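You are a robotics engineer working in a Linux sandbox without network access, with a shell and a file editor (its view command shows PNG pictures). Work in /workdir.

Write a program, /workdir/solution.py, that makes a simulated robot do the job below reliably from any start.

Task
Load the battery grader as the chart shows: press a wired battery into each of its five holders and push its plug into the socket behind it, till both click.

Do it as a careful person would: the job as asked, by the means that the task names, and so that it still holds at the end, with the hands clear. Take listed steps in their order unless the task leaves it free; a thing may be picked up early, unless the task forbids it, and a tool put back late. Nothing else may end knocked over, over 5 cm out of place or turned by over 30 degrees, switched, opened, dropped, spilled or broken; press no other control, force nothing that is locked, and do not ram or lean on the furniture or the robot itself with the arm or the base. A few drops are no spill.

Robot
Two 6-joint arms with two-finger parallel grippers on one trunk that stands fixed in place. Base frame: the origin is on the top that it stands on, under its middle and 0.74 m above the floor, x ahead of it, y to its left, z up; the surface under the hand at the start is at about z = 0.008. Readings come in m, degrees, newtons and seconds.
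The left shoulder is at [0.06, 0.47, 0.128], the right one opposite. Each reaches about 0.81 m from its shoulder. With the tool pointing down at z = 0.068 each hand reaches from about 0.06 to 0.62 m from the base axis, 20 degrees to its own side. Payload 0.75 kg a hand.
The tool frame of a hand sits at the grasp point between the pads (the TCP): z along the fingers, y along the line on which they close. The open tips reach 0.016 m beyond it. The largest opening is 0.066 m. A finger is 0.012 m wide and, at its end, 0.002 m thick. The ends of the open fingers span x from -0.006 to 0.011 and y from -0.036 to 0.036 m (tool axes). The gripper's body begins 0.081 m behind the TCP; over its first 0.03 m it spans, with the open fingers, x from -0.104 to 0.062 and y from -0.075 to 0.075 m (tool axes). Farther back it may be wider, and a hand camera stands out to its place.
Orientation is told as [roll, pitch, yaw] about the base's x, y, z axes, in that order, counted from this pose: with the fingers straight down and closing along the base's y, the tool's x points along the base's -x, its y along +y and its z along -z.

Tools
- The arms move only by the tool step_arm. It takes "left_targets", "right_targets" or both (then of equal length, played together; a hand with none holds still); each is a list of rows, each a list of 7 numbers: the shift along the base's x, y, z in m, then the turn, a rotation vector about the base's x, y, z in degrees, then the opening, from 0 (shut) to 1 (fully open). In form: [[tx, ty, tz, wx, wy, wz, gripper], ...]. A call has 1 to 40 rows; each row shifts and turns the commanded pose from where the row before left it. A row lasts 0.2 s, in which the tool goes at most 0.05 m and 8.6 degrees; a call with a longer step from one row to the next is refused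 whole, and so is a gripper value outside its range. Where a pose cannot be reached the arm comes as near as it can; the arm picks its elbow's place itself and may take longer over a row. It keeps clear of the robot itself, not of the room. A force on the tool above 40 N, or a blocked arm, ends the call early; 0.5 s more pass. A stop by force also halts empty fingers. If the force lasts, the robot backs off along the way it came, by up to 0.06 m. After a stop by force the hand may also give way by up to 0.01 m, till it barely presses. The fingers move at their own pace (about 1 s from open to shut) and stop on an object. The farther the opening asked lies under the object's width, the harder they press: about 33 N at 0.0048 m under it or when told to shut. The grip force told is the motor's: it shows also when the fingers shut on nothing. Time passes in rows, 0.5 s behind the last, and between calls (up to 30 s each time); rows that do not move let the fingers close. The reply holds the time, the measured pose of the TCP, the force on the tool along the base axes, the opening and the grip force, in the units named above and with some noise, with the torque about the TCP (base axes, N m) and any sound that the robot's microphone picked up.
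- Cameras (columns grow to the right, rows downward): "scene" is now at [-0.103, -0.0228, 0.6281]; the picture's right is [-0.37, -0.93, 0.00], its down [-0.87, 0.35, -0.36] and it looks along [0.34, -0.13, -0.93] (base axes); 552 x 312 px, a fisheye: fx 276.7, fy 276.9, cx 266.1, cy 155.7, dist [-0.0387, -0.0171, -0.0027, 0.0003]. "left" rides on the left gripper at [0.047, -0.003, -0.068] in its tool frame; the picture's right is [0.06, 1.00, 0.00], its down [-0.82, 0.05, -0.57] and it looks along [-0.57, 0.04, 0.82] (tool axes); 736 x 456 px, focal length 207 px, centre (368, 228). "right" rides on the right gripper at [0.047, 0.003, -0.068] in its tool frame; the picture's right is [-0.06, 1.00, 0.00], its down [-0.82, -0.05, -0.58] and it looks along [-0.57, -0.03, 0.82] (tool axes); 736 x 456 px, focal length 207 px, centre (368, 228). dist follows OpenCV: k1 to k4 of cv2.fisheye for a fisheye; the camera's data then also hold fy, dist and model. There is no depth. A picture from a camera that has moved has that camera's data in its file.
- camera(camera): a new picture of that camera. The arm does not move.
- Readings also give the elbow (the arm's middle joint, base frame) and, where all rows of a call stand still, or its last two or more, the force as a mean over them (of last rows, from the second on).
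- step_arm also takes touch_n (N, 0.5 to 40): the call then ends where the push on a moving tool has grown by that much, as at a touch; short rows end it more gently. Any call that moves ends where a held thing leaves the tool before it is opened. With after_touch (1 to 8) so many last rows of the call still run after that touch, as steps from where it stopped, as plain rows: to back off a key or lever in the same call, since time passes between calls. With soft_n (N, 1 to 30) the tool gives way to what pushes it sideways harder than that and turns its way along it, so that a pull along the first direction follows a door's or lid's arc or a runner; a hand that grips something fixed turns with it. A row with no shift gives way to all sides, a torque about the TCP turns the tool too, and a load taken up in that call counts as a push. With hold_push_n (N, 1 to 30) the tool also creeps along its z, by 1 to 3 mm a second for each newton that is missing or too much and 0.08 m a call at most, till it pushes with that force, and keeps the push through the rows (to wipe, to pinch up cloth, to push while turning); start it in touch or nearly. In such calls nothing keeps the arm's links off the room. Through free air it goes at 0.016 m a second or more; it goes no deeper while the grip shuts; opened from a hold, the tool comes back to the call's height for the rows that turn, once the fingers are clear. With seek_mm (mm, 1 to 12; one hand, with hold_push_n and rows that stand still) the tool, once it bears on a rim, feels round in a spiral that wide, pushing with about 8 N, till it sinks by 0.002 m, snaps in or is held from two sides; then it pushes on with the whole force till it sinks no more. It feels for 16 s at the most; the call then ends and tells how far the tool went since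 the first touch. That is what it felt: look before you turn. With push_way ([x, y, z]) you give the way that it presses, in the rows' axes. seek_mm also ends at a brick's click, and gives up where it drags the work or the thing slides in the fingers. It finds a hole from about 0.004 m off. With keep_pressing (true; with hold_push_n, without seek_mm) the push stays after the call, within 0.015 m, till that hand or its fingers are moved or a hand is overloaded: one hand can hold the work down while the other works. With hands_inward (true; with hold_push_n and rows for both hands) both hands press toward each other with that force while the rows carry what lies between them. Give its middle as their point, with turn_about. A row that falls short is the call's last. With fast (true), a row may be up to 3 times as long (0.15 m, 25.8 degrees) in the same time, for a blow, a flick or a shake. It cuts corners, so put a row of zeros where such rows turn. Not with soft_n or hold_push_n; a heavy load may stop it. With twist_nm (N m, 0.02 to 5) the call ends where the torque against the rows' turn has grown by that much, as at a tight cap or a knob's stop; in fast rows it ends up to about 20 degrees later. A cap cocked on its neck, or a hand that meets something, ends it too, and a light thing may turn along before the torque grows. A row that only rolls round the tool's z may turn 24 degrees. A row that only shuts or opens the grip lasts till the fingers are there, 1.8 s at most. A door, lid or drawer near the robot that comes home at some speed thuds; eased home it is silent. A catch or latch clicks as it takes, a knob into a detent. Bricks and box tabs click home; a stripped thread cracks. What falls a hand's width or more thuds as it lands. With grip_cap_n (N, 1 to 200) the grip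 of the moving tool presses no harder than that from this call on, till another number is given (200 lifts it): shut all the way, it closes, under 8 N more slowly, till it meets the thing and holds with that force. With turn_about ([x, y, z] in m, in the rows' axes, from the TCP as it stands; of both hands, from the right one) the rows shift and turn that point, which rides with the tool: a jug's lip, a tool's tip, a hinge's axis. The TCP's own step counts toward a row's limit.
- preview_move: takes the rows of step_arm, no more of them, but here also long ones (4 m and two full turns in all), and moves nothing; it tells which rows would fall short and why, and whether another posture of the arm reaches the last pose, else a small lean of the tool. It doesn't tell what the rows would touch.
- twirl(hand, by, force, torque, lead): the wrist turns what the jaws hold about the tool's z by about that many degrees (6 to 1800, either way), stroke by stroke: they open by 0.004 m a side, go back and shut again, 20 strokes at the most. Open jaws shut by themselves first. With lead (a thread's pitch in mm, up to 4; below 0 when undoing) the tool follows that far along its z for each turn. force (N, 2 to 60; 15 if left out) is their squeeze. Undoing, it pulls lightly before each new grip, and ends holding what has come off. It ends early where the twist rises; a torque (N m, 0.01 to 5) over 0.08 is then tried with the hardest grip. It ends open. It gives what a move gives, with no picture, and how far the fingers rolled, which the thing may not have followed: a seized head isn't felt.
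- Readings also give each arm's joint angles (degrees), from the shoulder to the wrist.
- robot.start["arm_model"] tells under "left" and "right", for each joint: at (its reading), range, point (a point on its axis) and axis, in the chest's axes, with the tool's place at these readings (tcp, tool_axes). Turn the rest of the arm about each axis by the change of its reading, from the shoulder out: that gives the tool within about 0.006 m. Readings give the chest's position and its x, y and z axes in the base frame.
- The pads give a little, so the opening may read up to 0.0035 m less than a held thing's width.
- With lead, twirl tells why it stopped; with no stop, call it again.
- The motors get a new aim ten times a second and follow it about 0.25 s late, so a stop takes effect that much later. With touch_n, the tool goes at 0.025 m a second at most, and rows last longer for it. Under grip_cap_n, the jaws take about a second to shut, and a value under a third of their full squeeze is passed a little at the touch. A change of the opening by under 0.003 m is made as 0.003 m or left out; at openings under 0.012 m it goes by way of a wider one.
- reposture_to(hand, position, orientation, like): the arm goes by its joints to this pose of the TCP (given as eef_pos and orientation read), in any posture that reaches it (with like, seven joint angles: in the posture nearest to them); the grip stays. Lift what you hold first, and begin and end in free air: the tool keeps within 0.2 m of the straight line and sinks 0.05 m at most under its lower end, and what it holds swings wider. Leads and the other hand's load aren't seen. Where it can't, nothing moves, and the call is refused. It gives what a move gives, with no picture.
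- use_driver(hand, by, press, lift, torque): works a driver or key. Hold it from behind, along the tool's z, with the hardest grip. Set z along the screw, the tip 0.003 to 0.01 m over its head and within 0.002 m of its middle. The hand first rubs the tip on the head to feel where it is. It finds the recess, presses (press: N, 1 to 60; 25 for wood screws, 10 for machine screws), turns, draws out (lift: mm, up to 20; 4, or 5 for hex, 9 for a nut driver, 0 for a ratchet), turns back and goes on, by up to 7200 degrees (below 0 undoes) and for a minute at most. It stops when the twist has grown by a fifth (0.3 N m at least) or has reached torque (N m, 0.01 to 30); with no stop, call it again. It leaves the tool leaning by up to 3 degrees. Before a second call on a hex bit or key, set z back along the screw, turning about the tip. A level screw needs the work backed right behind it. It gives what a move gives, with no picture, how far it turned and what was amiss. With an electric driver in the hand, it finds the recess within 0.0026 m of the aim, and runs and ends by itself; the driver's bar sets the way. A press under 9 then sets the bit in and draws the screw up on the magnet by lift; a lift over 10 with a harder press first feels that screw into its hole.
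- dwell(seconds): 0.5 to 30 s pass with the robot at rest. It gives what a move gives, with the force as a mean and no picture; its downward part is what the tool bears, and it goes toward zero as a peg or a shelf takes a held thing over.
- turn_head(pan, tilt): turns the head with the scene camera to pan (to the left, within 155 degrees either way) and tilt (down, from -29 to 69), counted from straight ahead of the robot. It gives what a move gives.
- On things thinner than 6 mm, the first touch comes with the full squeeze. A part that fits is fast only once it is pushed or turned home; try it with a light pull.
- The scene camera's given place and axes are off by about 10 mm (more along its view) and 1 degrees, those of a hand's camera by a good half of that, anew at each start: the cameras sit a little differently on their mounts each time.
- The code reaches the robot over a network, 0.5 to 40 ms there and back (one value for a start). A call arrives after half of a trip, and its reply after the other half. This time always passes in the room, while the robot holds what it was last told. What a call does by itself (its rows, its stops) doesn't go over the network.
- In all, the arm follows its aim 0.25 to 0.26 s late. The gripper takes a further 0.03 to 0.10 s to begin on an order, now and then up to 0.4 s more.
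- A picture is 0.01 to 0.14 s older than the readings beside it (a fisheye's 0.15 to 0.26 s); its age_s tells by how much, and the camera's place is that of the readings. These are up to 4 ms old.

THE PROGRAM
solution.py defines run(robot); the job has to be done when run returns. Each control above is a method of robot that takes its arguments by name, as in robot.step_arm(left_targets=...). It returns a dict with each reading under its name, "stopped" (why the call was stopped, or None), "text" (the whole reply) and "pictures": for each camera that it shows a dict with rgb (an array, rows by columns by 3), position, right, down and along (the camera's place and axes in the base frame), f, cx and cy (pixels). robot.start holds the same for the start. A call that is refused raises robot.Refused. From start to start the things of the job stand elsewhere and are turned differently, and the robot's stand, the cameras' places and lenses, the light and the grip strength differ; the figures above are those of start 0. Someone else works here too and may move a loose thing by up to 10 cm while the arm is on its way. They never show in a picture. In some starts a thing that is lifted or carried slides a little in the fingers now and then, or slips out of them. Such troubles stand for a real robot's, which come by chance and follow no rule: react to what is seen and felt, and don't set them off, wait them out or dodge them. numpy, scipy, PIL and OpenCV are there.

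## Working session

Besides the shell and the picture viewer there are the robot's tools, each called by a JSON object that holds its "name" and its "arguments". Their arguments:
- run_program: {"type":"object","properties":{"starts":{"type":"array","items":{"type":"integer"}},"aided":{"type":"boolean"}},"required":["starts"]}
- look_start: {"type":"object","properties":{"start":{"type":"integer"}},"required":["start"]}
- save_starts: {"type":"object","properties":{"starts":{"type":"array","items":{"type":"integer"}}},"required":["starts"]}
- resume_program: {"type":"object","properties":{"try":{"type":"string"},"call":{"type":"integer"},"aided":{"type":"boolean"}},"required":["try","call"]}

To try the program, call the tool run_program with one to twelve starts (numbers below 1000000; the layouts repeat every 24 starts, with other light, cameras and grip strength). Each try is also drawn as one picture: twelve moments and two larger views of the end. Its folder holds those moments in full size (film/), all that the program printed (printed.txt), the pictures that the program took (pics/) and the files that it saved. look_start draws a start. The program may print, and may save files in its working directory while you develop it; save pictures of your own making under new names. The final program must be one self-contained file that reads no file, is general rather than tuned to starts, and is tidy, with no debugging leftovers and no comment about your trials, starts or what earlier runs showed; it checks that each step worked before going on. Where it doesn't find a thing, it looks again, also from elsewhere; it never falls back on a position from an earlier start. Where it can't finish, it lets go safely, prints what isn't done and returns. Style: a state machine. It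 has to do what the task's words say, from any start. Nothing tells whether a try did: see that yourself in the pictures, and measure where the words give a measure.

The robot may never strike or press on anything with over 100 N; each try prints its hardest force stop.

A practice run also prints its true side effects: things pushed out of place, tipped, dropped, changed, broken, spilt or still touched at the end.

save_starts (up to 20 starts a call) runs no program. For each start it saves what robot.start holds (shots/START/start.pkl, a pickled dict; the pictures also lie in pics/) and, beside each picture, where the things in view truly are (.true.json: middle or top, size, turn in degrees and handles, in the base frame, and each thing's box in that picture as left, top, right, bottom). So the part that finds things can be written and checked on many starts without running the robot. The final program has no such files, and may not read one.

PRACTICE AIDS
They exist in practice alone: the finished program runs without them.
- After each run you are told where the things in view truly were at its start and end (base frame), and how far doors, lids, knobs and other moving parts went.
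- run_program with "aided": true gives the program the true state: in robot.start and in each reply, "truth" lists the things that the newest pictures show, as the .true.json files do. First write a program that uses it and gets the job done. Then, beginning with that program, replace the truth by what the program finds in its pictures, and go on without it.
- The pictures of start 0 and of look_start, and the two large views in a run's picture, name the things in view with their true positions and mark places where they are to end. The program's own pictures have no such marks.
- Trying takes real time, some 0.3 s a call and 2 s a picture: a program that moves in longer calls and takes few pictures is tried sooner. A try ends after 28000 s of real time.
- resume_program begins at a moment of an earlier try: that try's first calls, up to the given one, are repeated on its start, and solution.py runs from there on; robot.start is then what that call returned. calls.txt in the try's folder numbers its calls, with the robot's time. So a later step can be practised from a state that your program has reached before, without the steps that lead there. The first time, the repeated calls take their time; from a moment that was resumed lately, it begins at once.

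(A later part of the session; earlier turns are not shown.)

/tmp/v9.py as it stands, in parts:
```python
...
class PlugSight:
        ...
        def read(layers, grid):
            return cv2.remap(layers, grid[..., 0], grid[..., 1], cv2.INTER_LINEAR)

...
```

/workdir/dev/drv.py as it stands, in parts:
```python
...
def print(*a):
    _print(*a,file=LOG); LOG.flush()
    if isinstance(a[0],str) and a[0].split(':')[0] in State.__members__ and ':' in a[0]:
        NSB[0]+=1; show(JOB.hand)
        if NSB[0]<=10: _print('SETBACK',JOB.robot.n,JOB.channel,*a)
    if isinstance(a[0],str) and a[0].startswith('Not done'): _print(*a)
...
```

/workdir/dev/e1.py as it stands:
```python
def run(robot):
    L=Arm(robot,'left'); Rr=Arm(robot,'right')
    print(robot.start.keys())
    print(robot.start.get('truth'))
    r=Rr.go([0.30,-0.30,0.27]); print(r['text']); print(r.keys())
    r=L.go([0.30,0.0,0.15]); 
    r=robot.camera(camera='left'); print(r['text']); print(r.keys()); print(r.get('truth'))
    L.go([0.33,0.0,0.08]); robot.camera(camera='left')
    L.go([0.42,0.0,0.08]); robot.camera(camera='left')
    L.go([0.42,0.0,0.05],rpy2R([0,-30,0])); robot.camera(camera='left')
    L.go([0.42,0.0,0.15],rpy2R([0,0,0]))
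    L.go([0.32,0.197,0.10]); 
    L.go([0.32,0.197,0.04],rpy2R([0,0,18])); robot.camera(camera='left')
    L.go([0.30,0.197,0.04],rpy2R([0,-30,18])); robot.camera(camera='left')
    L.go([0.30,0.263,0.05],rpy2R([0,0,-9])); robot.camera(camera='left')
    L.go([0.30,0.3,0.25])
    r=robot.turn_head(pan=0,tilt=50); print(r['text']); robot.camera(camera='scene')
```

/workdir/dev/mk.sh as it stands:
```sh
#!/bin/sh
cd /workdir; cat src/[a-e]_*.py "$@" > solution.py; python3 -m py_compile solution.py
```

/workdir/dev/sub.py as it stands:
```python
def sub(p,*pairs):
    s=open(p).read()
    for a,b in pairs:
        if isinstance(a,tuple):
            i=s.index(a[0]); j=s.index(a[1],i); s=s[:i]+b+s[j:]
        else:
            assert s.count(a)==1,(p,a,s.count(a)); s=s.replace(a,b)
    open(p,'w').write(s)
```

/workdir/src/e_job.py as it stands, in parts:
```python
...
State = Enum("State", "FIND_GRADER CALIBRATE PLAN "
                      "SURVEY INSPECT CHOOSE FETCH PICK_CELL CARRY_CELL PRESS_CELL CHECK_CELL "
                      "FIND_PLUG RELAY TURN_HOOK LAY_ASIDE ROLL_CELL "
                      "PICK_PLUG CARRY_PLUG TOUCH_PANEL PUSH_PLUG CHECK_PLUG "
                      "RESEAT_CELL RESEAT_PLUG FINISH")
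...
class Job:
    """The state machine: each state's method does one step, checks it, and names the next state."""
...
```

View /tmp/m.png

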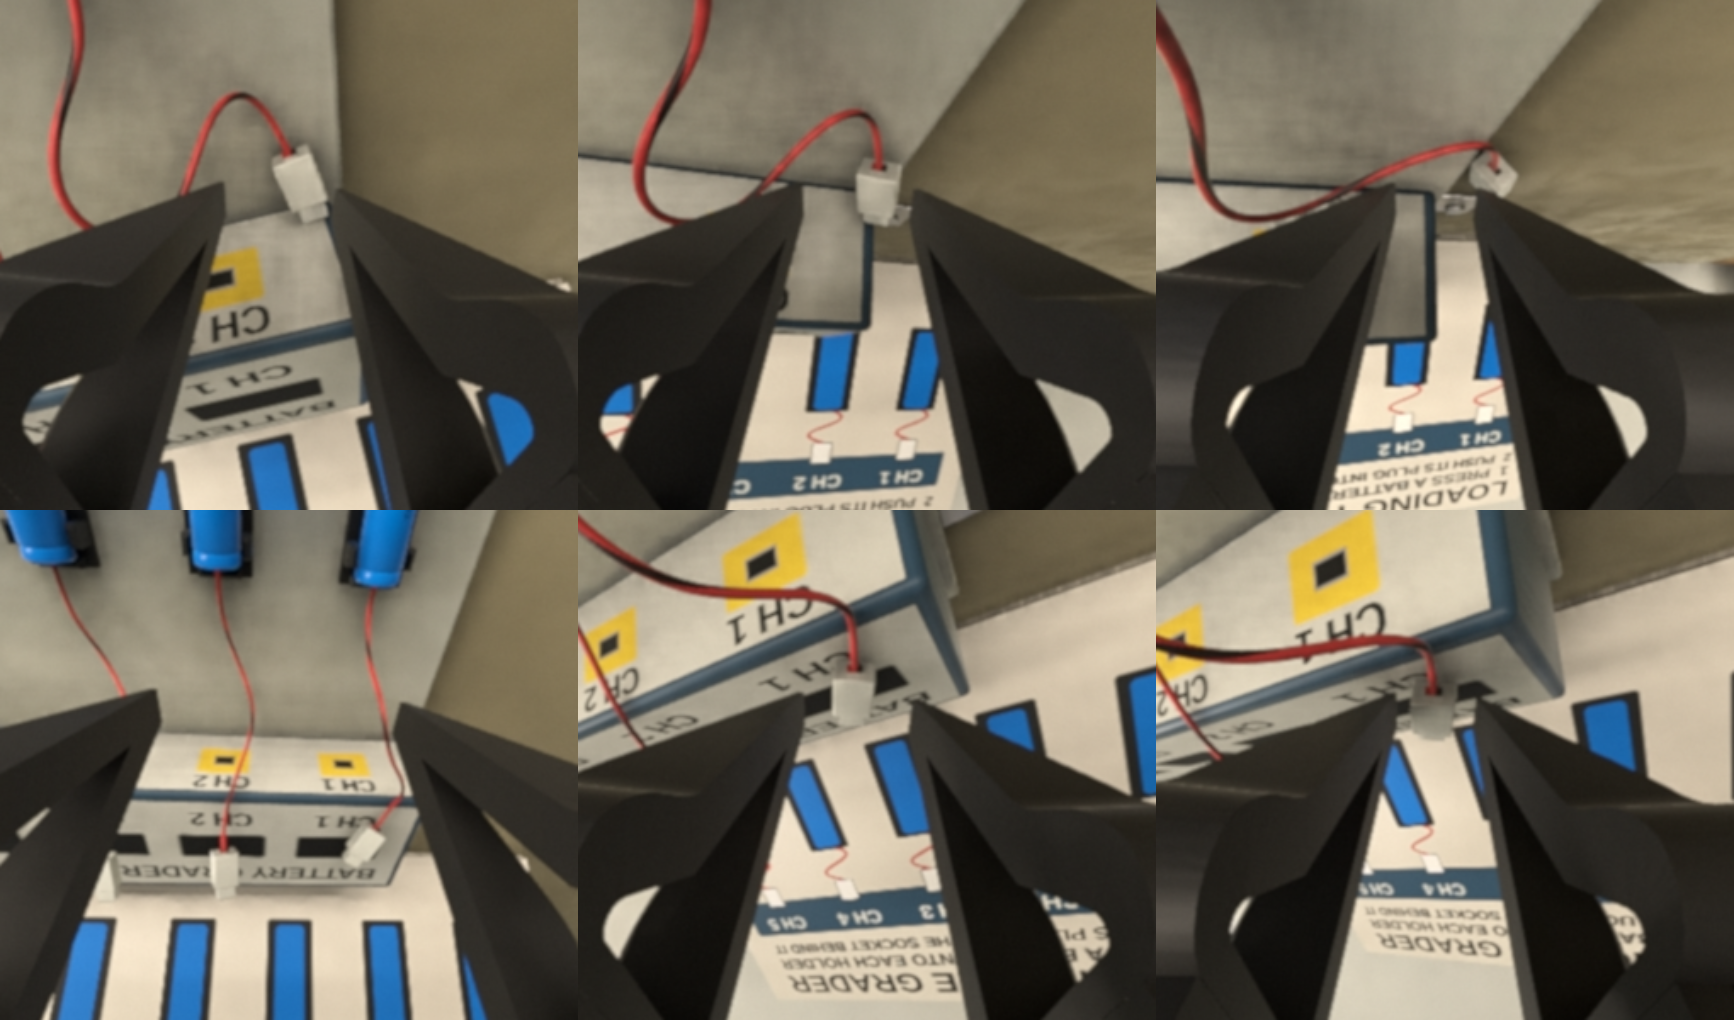

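```bash
cd /workdir && python3 dev/midres.py 124_start600065 600065 "[]" "[0]" 5 && cat >> /tmp/e1.py <<'EOF'
_pp=Job.pick_plug
def pick_plug(self):
    if not self.failures["aside", self.channel]: return State.LAY_ASIDE
    return _pp(self)
Job.pick_plug=pick_plug
EOF
sh dev/mk.sh dev/x_dev.py dev/drv.py /tmp/e1.py; sed -n '/def step/,$p' src/e_job.py
```

```text
    def step(self, state):
        """Run one state, and give the next."""
        try:
            return getattr(self, state.name.lower())()
        except (Setback, self.robot.Refused, np.linalg.LinAlgError) as trouble:
            print(f"{state.name}: {trouble}")
            self.failures.update([self.goal, ("in a row", self.goal)])
            with suppress(self.robot.Refused):
                self.let_go()
            if self.goal == "setup":
                return State.FIND_GRADER if self.failures["setup"] < TRIES else State.FINISH
            return State.PLAN


def run(robot):
    job, state = Job(robot), State.FIND_GRADER
    while state is not None:
        state = job.step(state)
```

{"name": "resume_program", "arguments": {"try": "124_start600065", "call": 318}}

```text
start 600065: the program ran to its end; ended at 995 s after 538 calls; force stops 0; side effects: none; picture: runs/130_start600065/film.png
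truly, at the start (base frame, m): red battery lead middle [0.23, 0.396, 0.003]; wired battery middle [0.151, 0.334, 0.009], turned -56.0 degrees; white lead plug middle [0.3, 0.435, 0.004], turned -56.0 degrees; red battery lead middle [0.302, 0.229, 0.003]; wired battery middle [0.208, 0.264, 0.009], turned -115.0 degrees; white lead plug middle [0.37, 0.188, 0.004], turned -115.0 degrees; red battery lead middle [0.356, 0.278, 0.022]; wired battery middle [0.28, 0.289, 0.009], turned -102.0 degrees; white lead plug middle [0.41, 0.289, 0.004], turned -98.0 degrees; red battery lead middle [0.28, -0.309, 0.003]; wired battery middle [0.18, -0.314, 0.009], turned -82.0 degrees; white lead plug middle [0.358, -0.288, 0.004], turned -82.0 degrees; red battery lead middle [0.409, -0.415, 0.003]; wired battery middle [0.309, -0.413, 0.009], turned -96.0 degrees; white lead plug middle [0.488, -0.432, 0.004], turned -96.0 degrees; loading chart middle [0.671, 0.082, 0.133], turned -91.0 degrees
truly, at the end (base frame, m): red battery lead middle [0.423, 0.043, 0.039]; wired battery middle [0.329, 0.036, 0.021], turned -90.0 degrees; red battery lead middle [0.425, -0.019, 0.042]; wired battery middle [0.331, -0.03, 0.021], turned -90.0 degrees; red battery lead middle [0.403, 0.119, 0.021]; wired battery middle [0.331, 0.102, 0.021], turned 90.0 degrees; white lead plug middle [0.45, 0.102, 0.034], turned 90.0 degrees; red battery lead middle [0.423, -0.108, 0.041]; wired battery middle [0.329, -0.096, 0.021], turned -90.0 degrees; white lead plug middle [0.491, -0.103, 0.082], turned -94.0 degrees; red battery lead middle [0.424, -0.151, 0.041]; wired battery middle [0.33, -0.162, 0.021], turned -90.0 degrees; white lead plug middle [0.491, -0.155, 0.083], turned -85.0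 degrees; loading chart middle [0.671, 0.082, 0.133], turned -91.0 degrees
seated [0, 1, 2, 3, 4] plugged {0} MB 344
```

```bash
cd /workdir && grep -v "seat \|clings\|:(" runs/130_start600065/log.txt | cut -c1-160 | grep -v CHECK_CELL | head -120
```

```text
CALIBRATE 0 left None
    125 [ 0.0157 -0.0027  0.0449  0.     -0.0014 -0.0008]
    127 [ 0.0157  0.0164  0.0207  0.0022 -0.0061  0.0005]
PLAN 18 right None
FIND_PLUG 26 left 0
    lead 3 0.43 0 [ 0.101  0.026 -0.015]
    plug 3 [ 47.8 128.2 159.8] [ -0.2 -16.  -62.8] 49
    lead 6 0.52 0 [ 0.057 -0.001  0.134]
    plug 6 [ 61.  136.1 150.9] [-179.4   -7.8 -137.4] 114
    lead 9 0.07 0 [0.129 0.012 0.008]
    lead 12 0.07 0 [0.103 0.019 0.092]
    lead 15 0.31 0 [ 0.103  0.026 -0.015]
    plug 15 [101.3 156.8  16.6] [ 5.7 18.2  5.6] 146
PICK_PLUG 71 left 0
LAY_ASIDE 71 left 0
    pinch 0.08 [ 83.1 129.5  57.1] [61.4 27.   0. ] [ 61. -15.   0.] [100.  -0.   0.]
FIND_PLUG 96 left 0
    lead 3 0.56 0 [ 0.036  0.107 -0.023]
    plug 3 [ 35.4 236.1   2.7] [63.5 -1.   7.2] 162
PICK_PLUG 105 left 0
RELAY 105 left 0
    pinch 0.128 [ 29.5 217.5   4.6] [84.8 25.5  0. ] [ 85. -15.   0.] [-0. 20.  0.]
FIND_PLUG 139 left 0
    lead 3 0.51 0 [0.163 0.006 0.036]
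    plug 3 [155.1 135.7  65.4] [ -37.4   -1.2 -133.5] 141
PICK_PLUG 148 left 0
ROLL_CELL 148 left 0
    roll -47 15
FIND_PLUG 176 left 0
    lead 3 0.5 0 [0.162 0.022 0.037]
    plug 3 [155.6 150.9  63.8] [-41.1 -20.2  29.8] 159
PICK_PLUG 185 left 0
ROLL_CELL 185 left 0
    roll -30 11
FIND_PLUG 211 left 0
    lead 3 0.52 0 [0.16  0.02  0.037]
    plug 3 [154.7 149.4  64.8] [ -51.9  -26.7 -146.2] 179
PICK_PLUG 220 left 0
ROLL_CELL 220 left 0
    roll -34 12
FIND_PLUG 248 left 0
    lead 3 0.52 0 [0.148 0.021 0.047]
    plug 3 [146.3 151.1  72.7] [-53.9 -41.7  32.9] 159
PICK_PLUG 257 left 0
ROLL_CELL 257 left 0
    roll -33 12
FIND_PLUG 285 left 0
    lead 3 0.41 0 [ 0.156  0.065 -0.023]
    plug 3 [153.7 197.    2.8] [ 37.3 -18.5   0.3] 56
PICK_PLUG 294 left 0
RELAY 294 left 0
    pinch 0.074 [ 90.8 173.2   8.2] [36.1 13.   0. ] [36.  7.  0.] [-0. 20.  0.]
FIND_PLUG 317 left 0
    lead 3 0.42 0 [ 0.121  0.056 -0.022]
    plug 3 [116.8 186.4   6. ] [ 87.3  -7.9 -33.3] 98
PICK_PLUG 326 left 0
RELAY 326 left 0
TURN_HOOK 326 left 0
    roll -90 15
FIND_PLUG 352 left 0
    lead 3 0.41 0 [ 0.122  0.056 -0.022]
    plug 3 [119.1 188.    6.8] [ 95.5  -2.7 -50.8] 99
PICK_PLUG 361 left 0
RELAY 361 left 0
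TURN_HOOK 361 left 0
    roll -90 15
FIND_PLUG 390 left 0
    lead 3 0.44 0 [ 0.13   0.067 -0.02 ]
    plug 3 [124.6 197.   11.1] [ 89.8  16.8 -75.1] 64
PICK_PLUG 399 left 0
RELAY 399 left 0
TURN_HOOK 399 left 0
    roll -90 15
FIND_PLUG 426 left 0
    lead 3 0.44 1 [ 0.131  0.078 -0.013]
    plug 3 [127.9 208.3  13.8] [69.1 23.1 36.2] 41
    lead 6 0.51 0 [ 0.128  0.075 -0.006]
    plug 6 [127.1 208.   15.1] [70.1 28.1 48.2] 144
PICK_PLUG 444 left 0
RELAY 444 left 0
    pinch 0.128 [122.1 196.2  18.7] [47.7 20.   0. ] [ 48. -15. -25.] [-0. 20.  0.]
FIND_PLUG 465 left 0
    lead 3 0.51 0 [0.083 0.019 0.09 ]
    plug 3 [ 95.5 149.1 102.8] [-145.9  -36.4  -23.3] 13
    lead 6 0.49 0 [0.147 0.007 0.041]
    plug 6 [144.1 139.   64.1] [-5.3  0.6 -2.2] 130
PICK_PLUG 483 left 0
    pregrasp [145.2 138.8  64.6] [-4.8  2.5  3.7] 54
    pregrasp [145.7 138.9  63.6] [-5.5  1.7  0.8] 54
    width 0.0108 [ 0. 30.  0.] [ 7.9 -4.5  0. ]
CARRY_PLUG 496 left 0
    held plug [-1.   0.1  0.3] [-0.2  0.4  0.3] [13  0  0 10 18] at [-32.7   4.8   3.6] [ 0.2 -0.8  1.7]
TOUCH_PANEL 500 left 0
    held plug [-0.3 -0.   0.2] [-0.1 -0.2  0.1] [13  0  0  8 18] at [-7.1 -1.8  4. ] [-0.2  0.3  0.1]
    touch [ 0.1  0.  -0. ] 6.3
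PUSH_PLUG 516 left 0
   [534] ['heard: snap']
PLAN 538 left 0
```

```bash
cd /workdir && sed -n 1,105p src/e_job.py && sed -n '/def check_cell/,/def find_plug/p' src/e_job.py && grep -n "def twist" -A8 src/*.py
```

```text
# ---------------------------------------------------------------------------- the job

State = Enum("State", "FIND_GRADER CALIBRATE PLAN "
                      "SURVEY INSPECT CHOOSE FETCH PICK_CELL CARRY_CELL PRESS_CELL CHECK_CELL "
                      "FIND_PLUG RELAY TURN_HOOK LAY_ASIDE ROLL_CELL "
                      "PICK_PLUG CARRY_PLUG TOUCH_PANEL PUSH_PLUG CHECK_PLUG "
                      "RESEAT_CELL RESEAT_PLUG FINISH")
SIDES = {"left": 1, "right": -1}
CHANNELS, OUTER_CHANNELS = (0, 1, 4, 3, 2), (0, 4)
TRIES = 10
TRAVEL_Z = 0.16
LIFT = 0.19
LANE = 0.035
CELL_HOLD = (0.002, 0, -0.003)
SEAT_TOLERANCE = np.array([2.3, 1.5]) * MM  # in the height of a battery's free end and of its lead's end
CELL_GRIP, PLUG_GRIP = (0.014, 0.021), (0.009, 0.012)
# Forces of the pushes. A battery that does not click is slid to and fro, off the holder's end walls; a plug is rocked.
CELL_FORCES = np.array([(ahead, 0, -down) for down, ahead in (
    (0, 0), (0, 0), (3, 0), (7, 0), (11, 0), (15, 0), (20, 0),
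    (16, 12), (21, 12), (16, -12), (21, -12), (25, 0), (31, 0))])
TOUCH_FORCES = np.outer((0, 0, 0, 0, 1, 2, 3), AHEAD)
PLUG_FORCES = np.vstack([np.outer((0, 0, 1, 3, 6, 10, 13, 16, 19, 22), AHEAD),
                         (22, 0, -5), (22, 0, 5), (28, 0, 0), (22, 5, 0), (22, -5, 0), (34, 0, 0)])
RESEATING_FORCES = np.outer((0, 3, 7, 11, 15, 19, 23, 27), DOWN)
# The battery's way down: how far behind and over its seat it is, and its pitch in degrees.
LAYING = ((0.055, 0.18, 15), (0.055, 0.15, 15), (0.028, 0.125, 15),
          (0.003, 0.085, 10), (-0.003, 0.045, 0), (0, 0.025, 0))
TRAILING = ((0.105, 0.2, 15), (0.105, 0.13, 15), (0.07, 0.09, 15), (0.025, 0.06, 10)) + LAYING[-2:]
# The plug's way to its socket: its x, how far aside it is, its height, and its yaw and pitch in degrees.
PLUGGING = ((0.142, 0, 0.08, 0, 15), (0.125, 0.008, 0.078, -20, 15),
            (0.082, 0.008, 0.07, -20, 5), (0.078, 0, 0.04, 0, 0))
# The fingertips' way that lays down a battery which hangs by its lead: how far ahead and how high they are.
TOWING = ((0, 0.235), (0, 0.2), (0.06, 0.165), (0.125, 0.1), (0.18, 0.04), (0.205, 0.025), (0.24, 0.022))
# Where the left hand calibrates itself on the grader, and the right one opposite: place, yaw and tilt.
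CALIBRATION = (((0.02, 0.12, 0.08), -0.5, 0.3), ((0, 0.10, 0.06), 0, 0), ((0.06, 0.08, 0.06), 0, 0.6))
# Where to look at a place from: the fingertips' x and y from it and their height, yaw and tilt in degrees.
HIGH = ((0.10, 0.05, 0.15, 0, 10), (0.05, -0.05, 0.15, 0, 5))
STEEP = ((0.0, -0.04, 0.11, 0, 5), (0.045, 0, 0.11, 0, -5), (0.0, 0.04, 0.11, 0, 5))
SIDELONG = ((0, -0.1, 0.11, 0, 5), (0, 0.1, 0.11, 0, 5))
OVERHEAD = ((0.04, -0.015, 0.11, 0, -5), (0.04, 0.015, 0.11, 0, -5))
SLANT = ((-0.06, -0.025, 0.12, 22, 20), (-0.07, 0, 0.14, 0, 12), (-0.06, 0.025, 0.12, -22, 20))


class Setback(Exception):
    """A step that did not work."""


def need(condition, trouble):
    if not condition:
        raise Setback(trouble)


def squared(held):
    """A held thing's pose in the tool frame, once the pads have centred and squared it."""
    x = unit(held[:3, 0] * (1, 0, 1))
    y = np.array([0, np.sign(held[1, 1]), 0])
    return pose(np.stack([x, y, np.cross(x, y)], axis=1), held[:3, 3] * (1, 0, 1))


def plug_hold(plug, angles):
    """The deepest hold on a plug, in its frame, that keeps the gripper clear; None if there is none."""
    plug = shifted(plug, z=sinking(apply(plug, PLUG_CORNERS)))
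    holds = (tip_pose((x * MM, 0, z * MM), *angles) for z, x in product((-4.5, -3, -1.5, 0), (9, 7)))
    clear = (hold for hold in holds if is_clear(plug @ hold, 0.021) and is_clear(drawn_back(plug @ hold, 0.02), 0.03))
    return next(clear, None)


def plug_grasps(plug):
    """The ways to take a plug so that it can be pushed home, the best first.

    Each is given as the plug's pose, either side up, and the tool's angles on it.
    """
    ways = []
    for face, *angles in product((plug, rolled(plug, np.pi)), (0, 15, -15, 28, -28), (30, 38, 22, 45), (0, 9, -9)):
        lean = np.arccos(-(face @ tip_pose((0, 0, 0), *np.multiply(angles, DEG)))[2, 2]) / DEG
        hold = plug_hold(face, np.multiply(angles, DEG)) if lean < 72 else None
        if hold is not None:
            askew = np.abs(np.subtract(angles, (0, 30, 0))) @ (0.12, 0.2, 0.25)
            cost = askew + max(lean - 55, 0) / 5 + apply(hold, TIP)[2] / MM
            ways.append((cost, face, np.multiply(angles, DEG)))
    return [way[1:] for way in sorted(ways, key=lambda way: way[0])]


def pinches(hand, piece, plugged):
    """The tool poses that pinch a piece of lead and keep the gripper clear, the best first."""
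    place = piece[:3, 3] + (0, 0, sinking(piece[None, :3, 3] - (0, 0, 1.5 * MM)))
    pitch = np.clip(np.arcsin(piece[2, 0]), -15 * DEG, 40 * DEG)
    for tilt, roll in product((pitch, pitch + 20 * DEG, 0), (0, 25 * DEG, -25 * DEG)):
        touching = hand.leaning(tip_pose(place, heading(piece), tilt, roll))
        tools = (drawn_back(touching, -depth * MM) for depth in (5, 3, 1.3))
        clear = (tool for tool in tools if is_clear(tool, 0.014, plugged) and is_clear(drawn_back(tool, 0.02), 0.02))
        tool = next(clear, None)
        if tool is not None:
            yield tool


def can_carry(hand, tools):
    """Whether a shut hand can go on from a grasp, the first of these poses, and is clear once it has lifted off."""
    return hand.can_link(tools) and all(is_clear(tool, 0.012) for tool in tools[2:])


class Battery:
    """A battery: where the survey saw it and, once it is inspected, its pose and its lead."""
    def check_cell(self):
        """See from both sides that a battery is still in its holder, and down at both ends.

        It has some leeway until its plug is in, since it may still have to be rolled.
        """
        self.channel = self.goal
        seat = seat_pose(self.channel)
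        self.take(self.hands_for(seat)[0])
        self.views = self.look_at(seat[:3, 3], SIDELONG)
        need(self.views, "the holder cannot be looked at")
        spread = [1e-4, 10 * DEG, 0.3 * DEG, 2 * MM, 0.2 * MM, 5 * MM]
        fits = [Fit(view, cell_outline, view.camera, seat, spread, (12, 6, 3, 2)) for view in self.views]
        information = sum(fit.information for fit in fits)
        cell = nudged(seat, np.linalg.solve(information, sum(fit.information @ fit.step for fit in fits)))
        rises = cell[2, 3] - seat[2, 3] + cell[2, 0] * np.array([-CELL_HALF, CELL_HALF])
        note("seat", self.channel, (rises / MM).round(1), [(fit.count, round(view.camera[1, 3] - seat[1, 3], 3), (fit.step[5] / MM + fit.step[1] * np.array([32.5, -32.5])).round(1).tolist()) for fit, view in zip(fits, self.views)])
        if max(fit.count for fit in fits) < 26 or distance(cell, seat) > 4 * MM:
            del self.seated[self.channel]
            raise Setback("the battery has left its holder")
        if np.any(rises > SEAT_TOLERANCE + 2 * MM * (self.channel not in self.plugged)):
            return State.RESEAT_CELL
        return State.CHECK_PLUG if self.channel in self.plugged else State.FIND_PLUG

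    def roll_and_press(self, angle):
        """Roll a battery in its holder by an angle, or as far as one stroke reaches, and press it down."""
        seat = seat_pose(self.channel)
        hand, hold = self.hands_for(seat)[0], tip_pose((0.002, 0, -0.001), 0, 22 * DEG)
        rolls = [roll for roll in np.arange(-21, 22, 3) * DEG if hand.stretch(rolled(seat, roll) @ hold) < 0.96]
        rolls = sorted(rolls, key=abs)[:round(abs(angle) / (3 * DEG)) + 1]
        tools = [rolled(seat, roll) @ hold for roll in sorted(rolls, key=lambda roll: angle * roll)]
        note("roll", round(angle / DEG), len(tools))
        if tools and self.come_near(hand, tools[0], 0.025, tools[1:]):
            hand.find_grader(hand.look())
            self.take_hold(tools[0], CELL_GRIP)
            hand.move(*tools[1::2], tools[-1])
            self.press_home(RESEATING_FORCES)
            self.release(0.025)

    # The plugs.

    def swing(self, tool, point, length, end):
        """Tool poses that lift a held point of the lead, unwind it over the lead's root, and lay it out to `end`.

        A lead that strays into the lanes of others goes high, over their leads.
        """
        root = apply(seat_pose(self.channel), CELL_HALF * AHEAD)
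        start, ways = apply(tool, point) - root, np.diff(self.lead[:int(length / LEAD_STEP):3], axis=0)
        angles, final = tool_angles(tool), tool_angles(end)
        angles[0] = np.unwrap(np.r_[0, np.arctan2(ways[:, 1], ways[:, 0]), angles[0]])[-1]
        passed = np.vstack([AHEAD, self.lead[3:int(length / LEAD_STEP)] - root, start])
        bearing = np.unwrap(np.arctan2(passed[:, 1], passed[:, 0]))[-1]
        strays = np.abs(np.clip(self.lead[:, 1], CHANNEL_Y[-1], CHANNEL_Y[0]) - root[1]).max() > LANE
        summit = length * np.array((0.38, 0, 0.7) if strays else (0.7, 0, 0.46))
        path = [shifted(tool, *(-0.006 * unit(start[:2])), 0.012)]
        for t in np.linspace(1, 0, int(max(abs(angles[0]), abs(bearing)) / 0.5) + 2):
            turn = tip_pose(root, *(final + t * (angles - final)))[:3, :3]
            path.append(pose(turn, root + rot((0, 0, t * bearing)) @ summit - turn @ point))
        return path + [end]

    def plugging_path(self, hand, plug, held):
        """Tool poses that bring a plug to the front of its socket.

        It comes in from the top of the grader and a little askew, so that the lead bows away from the middle.
        """
        y, side = CHANNEL_Y[self.channel], 1 if self.channel < 3 else -1
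        top, *way = [pitched(flat_pose((x, y + side * aside, z), side * yaw * DEG), pitch * DEG) @ inv(held)
                     for x, aside, z, yaw, pitch in PLUGGING]
        on_top = plug[0, 3] > PANEL_X - 0.01 and abs(plug[1, 3] - y) < LANE and plug[2, 3] > TOP_Z and plug[0, 0] > 0.5
        tool = plug @ inv(held)
        lift = [shifted(tool, -0.006, 0, 0.012)] if on_top else self.swing(tool, held[:3, 3], LEAD_LENGTH, top)
        return list(map(hand.leaning, lift + way))

    def find_plug(self):
src/a_head.py:116:def twist(plug):
src/a_head.py-117-    """How far a plug is rolled from lying flat, either side up."""
src/a_head.py-118-    return wrap(2 * np.arctan2(plug[2, 1], plug[2, 2])) / 2
src/a_head.py-119-
src/a_head.py-120-
src/a_head.py-121-def heading(frame):
src/a_head.py-122-    return np.arctan2(frame[1, 0], frame[0, 0])
src/a_head.py-123-
src/a_head.py-124-
```

```bash
cd /workdir && python3 - <<'EOF'
import glob,re
rows=[]
for f in sorted(glob.glob('runs/*/log.txt')):
    n=int(f.split('/')[1][:3])
    if n<60: continue
    L=open(f).read().split('\n')
    last=None
    for i,l in enumerate(L):
        m=re.match(r'\s+plug \d+ \[(.*?)\] \[(.*?)\] (-?\d+)',l)
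        if m: last=([float(x) for x in m[1].split()],[float(x) for x in m[2].split()])
        if l.startswith('ROLL_CELL ') and last:
            # next found plug
            nxt=None
            for l2 in L[i+1:]:
                m=re.match(r'\s+plug \d+ \[(.*?)\] \[(.*?)\] (-?\d+)',l2)
                if m: nxt=([float(x) for x in m[1].split()],[float(x) for x in m[2].split()])
                if l2.startswith(('PICK_PLUG','RELAY','PLAN')): break
            if nxt:
                tw=lambda a:(a+90)%180-90
                rows.append((abs(last[1][0]),f.split('/')[1],last[1][0],tw(last[1][2]),nxt[1][0],nxt[1][1],tw(nxt[1][2]),nxt[0][2]))
rows.sort()
import numpy as np
for lo,hi in ((0,10),(10,20),(20,30),(30,45),(45,180)):
    r=[x for x in rows if lo<=x[0]<hi]
    print(lo,hi,len(r),'flat after',sum(abs(x[6])<20 and x[7]>55 for x in r),'better',sum(abs(x[6])<abs(x[3])-10 and x[7]>55 for x in r),'fell',sum(x[7]<55 for x in r))
for x in rows:
    if x[0]>25: print(x[1],np.round(x[2:]))
EOF
```

```text
0 10 11 flat after 6 better 9 fell 1
10 20 5 flat after 3 better 3 fell 1
20 30 4 flat after 3 better 3 fell 0
30 45 13 flat after 4 better 9 fell 0
45 180 12 flat after 7 better 6 fell 2
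108_start480037 [-26.  40. -29. -30.   7.  86.]
065_start36 [32. 49. 24. -0.  7. 65.]
130_start600065 [-37.  46. -41. -20.  30.  64.]
073_start61 [ 38. -89.  44.  -7. -72.  66.]
120_start600037 [-39. -39. -12.  25.  -0.  72.]
120_start600037 [-39.  32. -45. -33.  28.  62.]
075_start61 [ 39. -88.  40. -12.  90.  65.]
130_start600065 [-41.  30. -52. -27.  34.  65.]
074_start61 [ 41.  81.  42. -27.  45.  66.]
076_start88 [-42.  35. -48. -10.  23.  66.]
120_start600037 [-42. -79. -39. -30.  32.  63.]
074_start61 [ 42.  45.  53. -44.  -2.  62.]
066_start61 [ 42. -28.  45.  15.  -0.  67.]
074_start61 [ 43.  88.  41. -28.  81.  64.]
120_start600037 [-45.  28. -48. -24.  26.  64.]
120_start600037 [-48.  26. -51. -27.  -6.  63.]
076_start88 [-48.  23. -56. -23.  25.  66.]
130_start600065 [-52.  34. -54. -42.  33.  73.]
076_start85 [-53.  25. -58.  -6.  12.  62.]
130_start600065 [-54.  33.  37. -18.   0.   3.]
076_start88 [-56.  25. -65. -53.  17.  62.]
073_start61 [ 59. -34.  56.  -5. -12.  66.]
108_start480036 [ 60. -48. 113.  39. -10.  24.]
076_start88 [-60.  20. -64. -34.   5.  72.]
108_start480037 [-67.  58. -49. -48.  17.  63.]
064_start36 [130.  86.  18.  38.  18.  79.]
```

```bash
cd /workdir && sed -n '/def plan/,/def survey/p' src/e_job.py && sed -n '/def relay/,/def roll_cell/p' src/e_job.py && python3 dev/final.py && cp solution.py bak/final_v9.py && python3 -c "import ast;ast.parse(open('solution.py').read())" && sed -n 1,40p solution.py
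```

```text
    def plan(self):
        """Set the next goal: the batteries, then the plugs, and last a look at each channel.

        The plugs of curled leads come first, from the top down.
        """
        self.held = None
        channels = [channel for channel in CHANNELS if channel in self.seated and self.failures[channel] < TRIES]
        unplugged = [channel for channel in channels if channel not in self.plugged]
        unchecked = [channel for channel in channels if channel not in self.checked]
        if len(self.seated) < len(CHANNELS) and self.failures["battery"] < 2 * TRIES:
            self.goal, self.checked = "battery", set()
            return State.SURVEY
        if unplugged:
            stack = {channel: rank * battery.curled() for rank, (channel, battery) in enumerate(self.seated.items(), 1)}
            self.goal = min(unplugged, key=lambda channel: (self.failures[channel] // 3, -stack[channel]))
            self.checked = set()
        elif unchecked:
            self.goal = min(unchecked)
        else:
            return State.FINISH
        return State.CHECK_CELL

    # The batteries.

    def survey(self):
    def relay(self):
        """Lay a lead whose plug cannot be taken straight ahead, up to the top of the grader.

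        If that has not helped twice, the lead ends in a hook, and only a pinch close to the plug will do. So it is
        with a plug down by the panel, which at an outer channel can be laid aside instead.
        """
        hooked = self.failures["relay", self.channel] % 5 > 1
        cornered = (self.channel in OUTER_CHANNELS and not self.failures["aside", self.channel]
                    and self.lead[-1, 2] < SOCKET_Z + MARK_HALF[1])
        self.failures["relay", self.channel] += 1
        self.failures["in a row", self.goal] = 0

        def ends(length):
            return (tip_pose(0.91 * length * unit(np.array([0.11, 0, height])), 0, tilt * DEG)
                    for height, tilt in product((0.048, 0.06), (20, 0, 35)))

        if self.lay_lead(ends, 0.118 if hooked or cornered else 0):
            return State.CHECK_CELL if self.failures[self.goal] < TRIES else State.PLAN
        need(hooked or cornered, "there is no room for the fingers at the lead")
        return State.LAY_ASIDE if cornered else State.TURN_HOOK

    def turn_hook(self):
        """Roll a battery in its holder, which lays a hook in its lead on its side, toward the middle."""
        self.roll_and_press(np.pi / 2 if self.channel > 2 else -np.pi / 2)
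        return State.CHECK_CELL

    def lay_aside(self):
        """Lay a hooked lead out on the bench beside the grader, where there is room around its plug."""
        self.failures["aside", self.channel] += 1
        outward = np.sign(CHANNEL_Y[self.channel])

        def ends(length):
            return (tip_pose((0.1 * length, 0.85 * length * outward, 0.005), outward * yaw * DEG, tilt * DEG)
                    for yaw, tilt in product((100, 80, 60), (0, -15, 15)))

        need(self.lay_lead(ends), "there is no room for the fingers at the lead")
        return State.CHECK_CELL

    def roll_cell(self):
once: ['calibrate', 'carry_cell', 'carry_plug', 'check_cell', 'check_plug', 'fetch', 'find_plug', 'finish', 'inspect', 'lay_aside', 'pick_cell', 'pick_plug', 'press_cell', 'push_plug', 'reseat_cell', 'reseat_plug', 'roll_cell', 'touch_panel', 'turn_hook']
undefined: set()
attributes never read: set()
2171 lines; over 120: 0 over 130: 0 max 120
"""Load the battery grader: a battery into each holder, its plug into the socket behind.

Lengths are in metres and angles in radians unless a name says otherwise. "World" is the
grader's frame: its origin lies on the bench under the middle holder, x points to the sockets.
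"""
import re
from collections import Counter
from contextlib import suppress
from enum import Enum
from itertools import product

import cv2
import numpy as np
from scipy import ndimage
from scipy.spatial.transform import Rotation

DEG = np.pi / 180
MM = 0.001
AHEAD, DOWN = np.array([1.0, 0, 0]), np.array([0, 0, -1.0])
GRID = np.indices((5, 5, 5)).reshape(3, -1).T - 2.0

# The grader.
CHANNEL_Y = 0.066 * np.arange(2, -3, -1)
GRADER_X, GRADER_HALF_Y = (-0.057, 0.205), 0.179
PLATE_Z = 0.008
HOLDER_HALF = (0.0378, 0.0138)
HOLDER_Z = 0.011
PANEL_X = 0.1247
SOCKET_Z = 0.0335
TOP_Z = 0.059
MARK_HALF = (0.01365, 0.0101)
HOLE_HALF = (0.0048, 0.0029)

# A wired battery. The x axes of battery and plug point away from the battery's free end.
CELL_HALF = 0.0325
CELL_R = 0.009
LEAD_LENGTH = 0.144
PLUG_BODY = np.array([(0, -6, -4), (17, 6, 4)]) * MM
PLUG_NOSE = np.array([(17, -4.3, -2.4), (24, 4.3, 2.4)]) * MM
NOSE_TIP = PLUG_NOSE[1] * (1, 0, 0)
```

```bash
cd /workdir && cat > /tmp/s.py <<'EOF'
exec(open("dev/sub.py").read())
sub("src/e_job.py",
('''Lay a lead whose plug cannot be taken straight ahead, up to the top of the grader.

        If that has not helped twice, the lead ends in a hook, and only a pinch close to the plug will do. So it is
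        with a plug down by the panel, which at an outer channel can be laid aside instead.
''','''Lay a lead out straight ahead, up to the top of the grader, where its plug can be taken.

        If that has not helped twice, the lead ends in a hook, and only a pinch close to the plug will do. An outer
        lead that ends low down and has no room for such a pinch is laid aside first.
'''),
('''Lay a hooked lead out on the bench''','''Lay an outer lead out on the bench'''))
EOF
python3 /tmp/s.py && python3 dev/final.py && cp solution.py bak/final_v9.py && grep -n -i "note(\|keep(\|TRAIL\b\|open(\|pickle\|trial\|earlier\|start [0-9]" solution.py
```

```text
once: ['calibrate', 'carry_cell', 'carry_plug', 'check_cell', 'check_plug', 'fetch', 'find_plug', 'finish', 'inspect', 'lay_aside', 'pick_cell', 'pick_plug', 'press_cell', 'push_plug', 'reseat_cell', 'reseat_plug', 'roll_cell', 'touch_panel', 'turn_hook']
undefined: set()
attributes never read: set()
2171 lines; over 120: 0 over 130: 0 max 120
```

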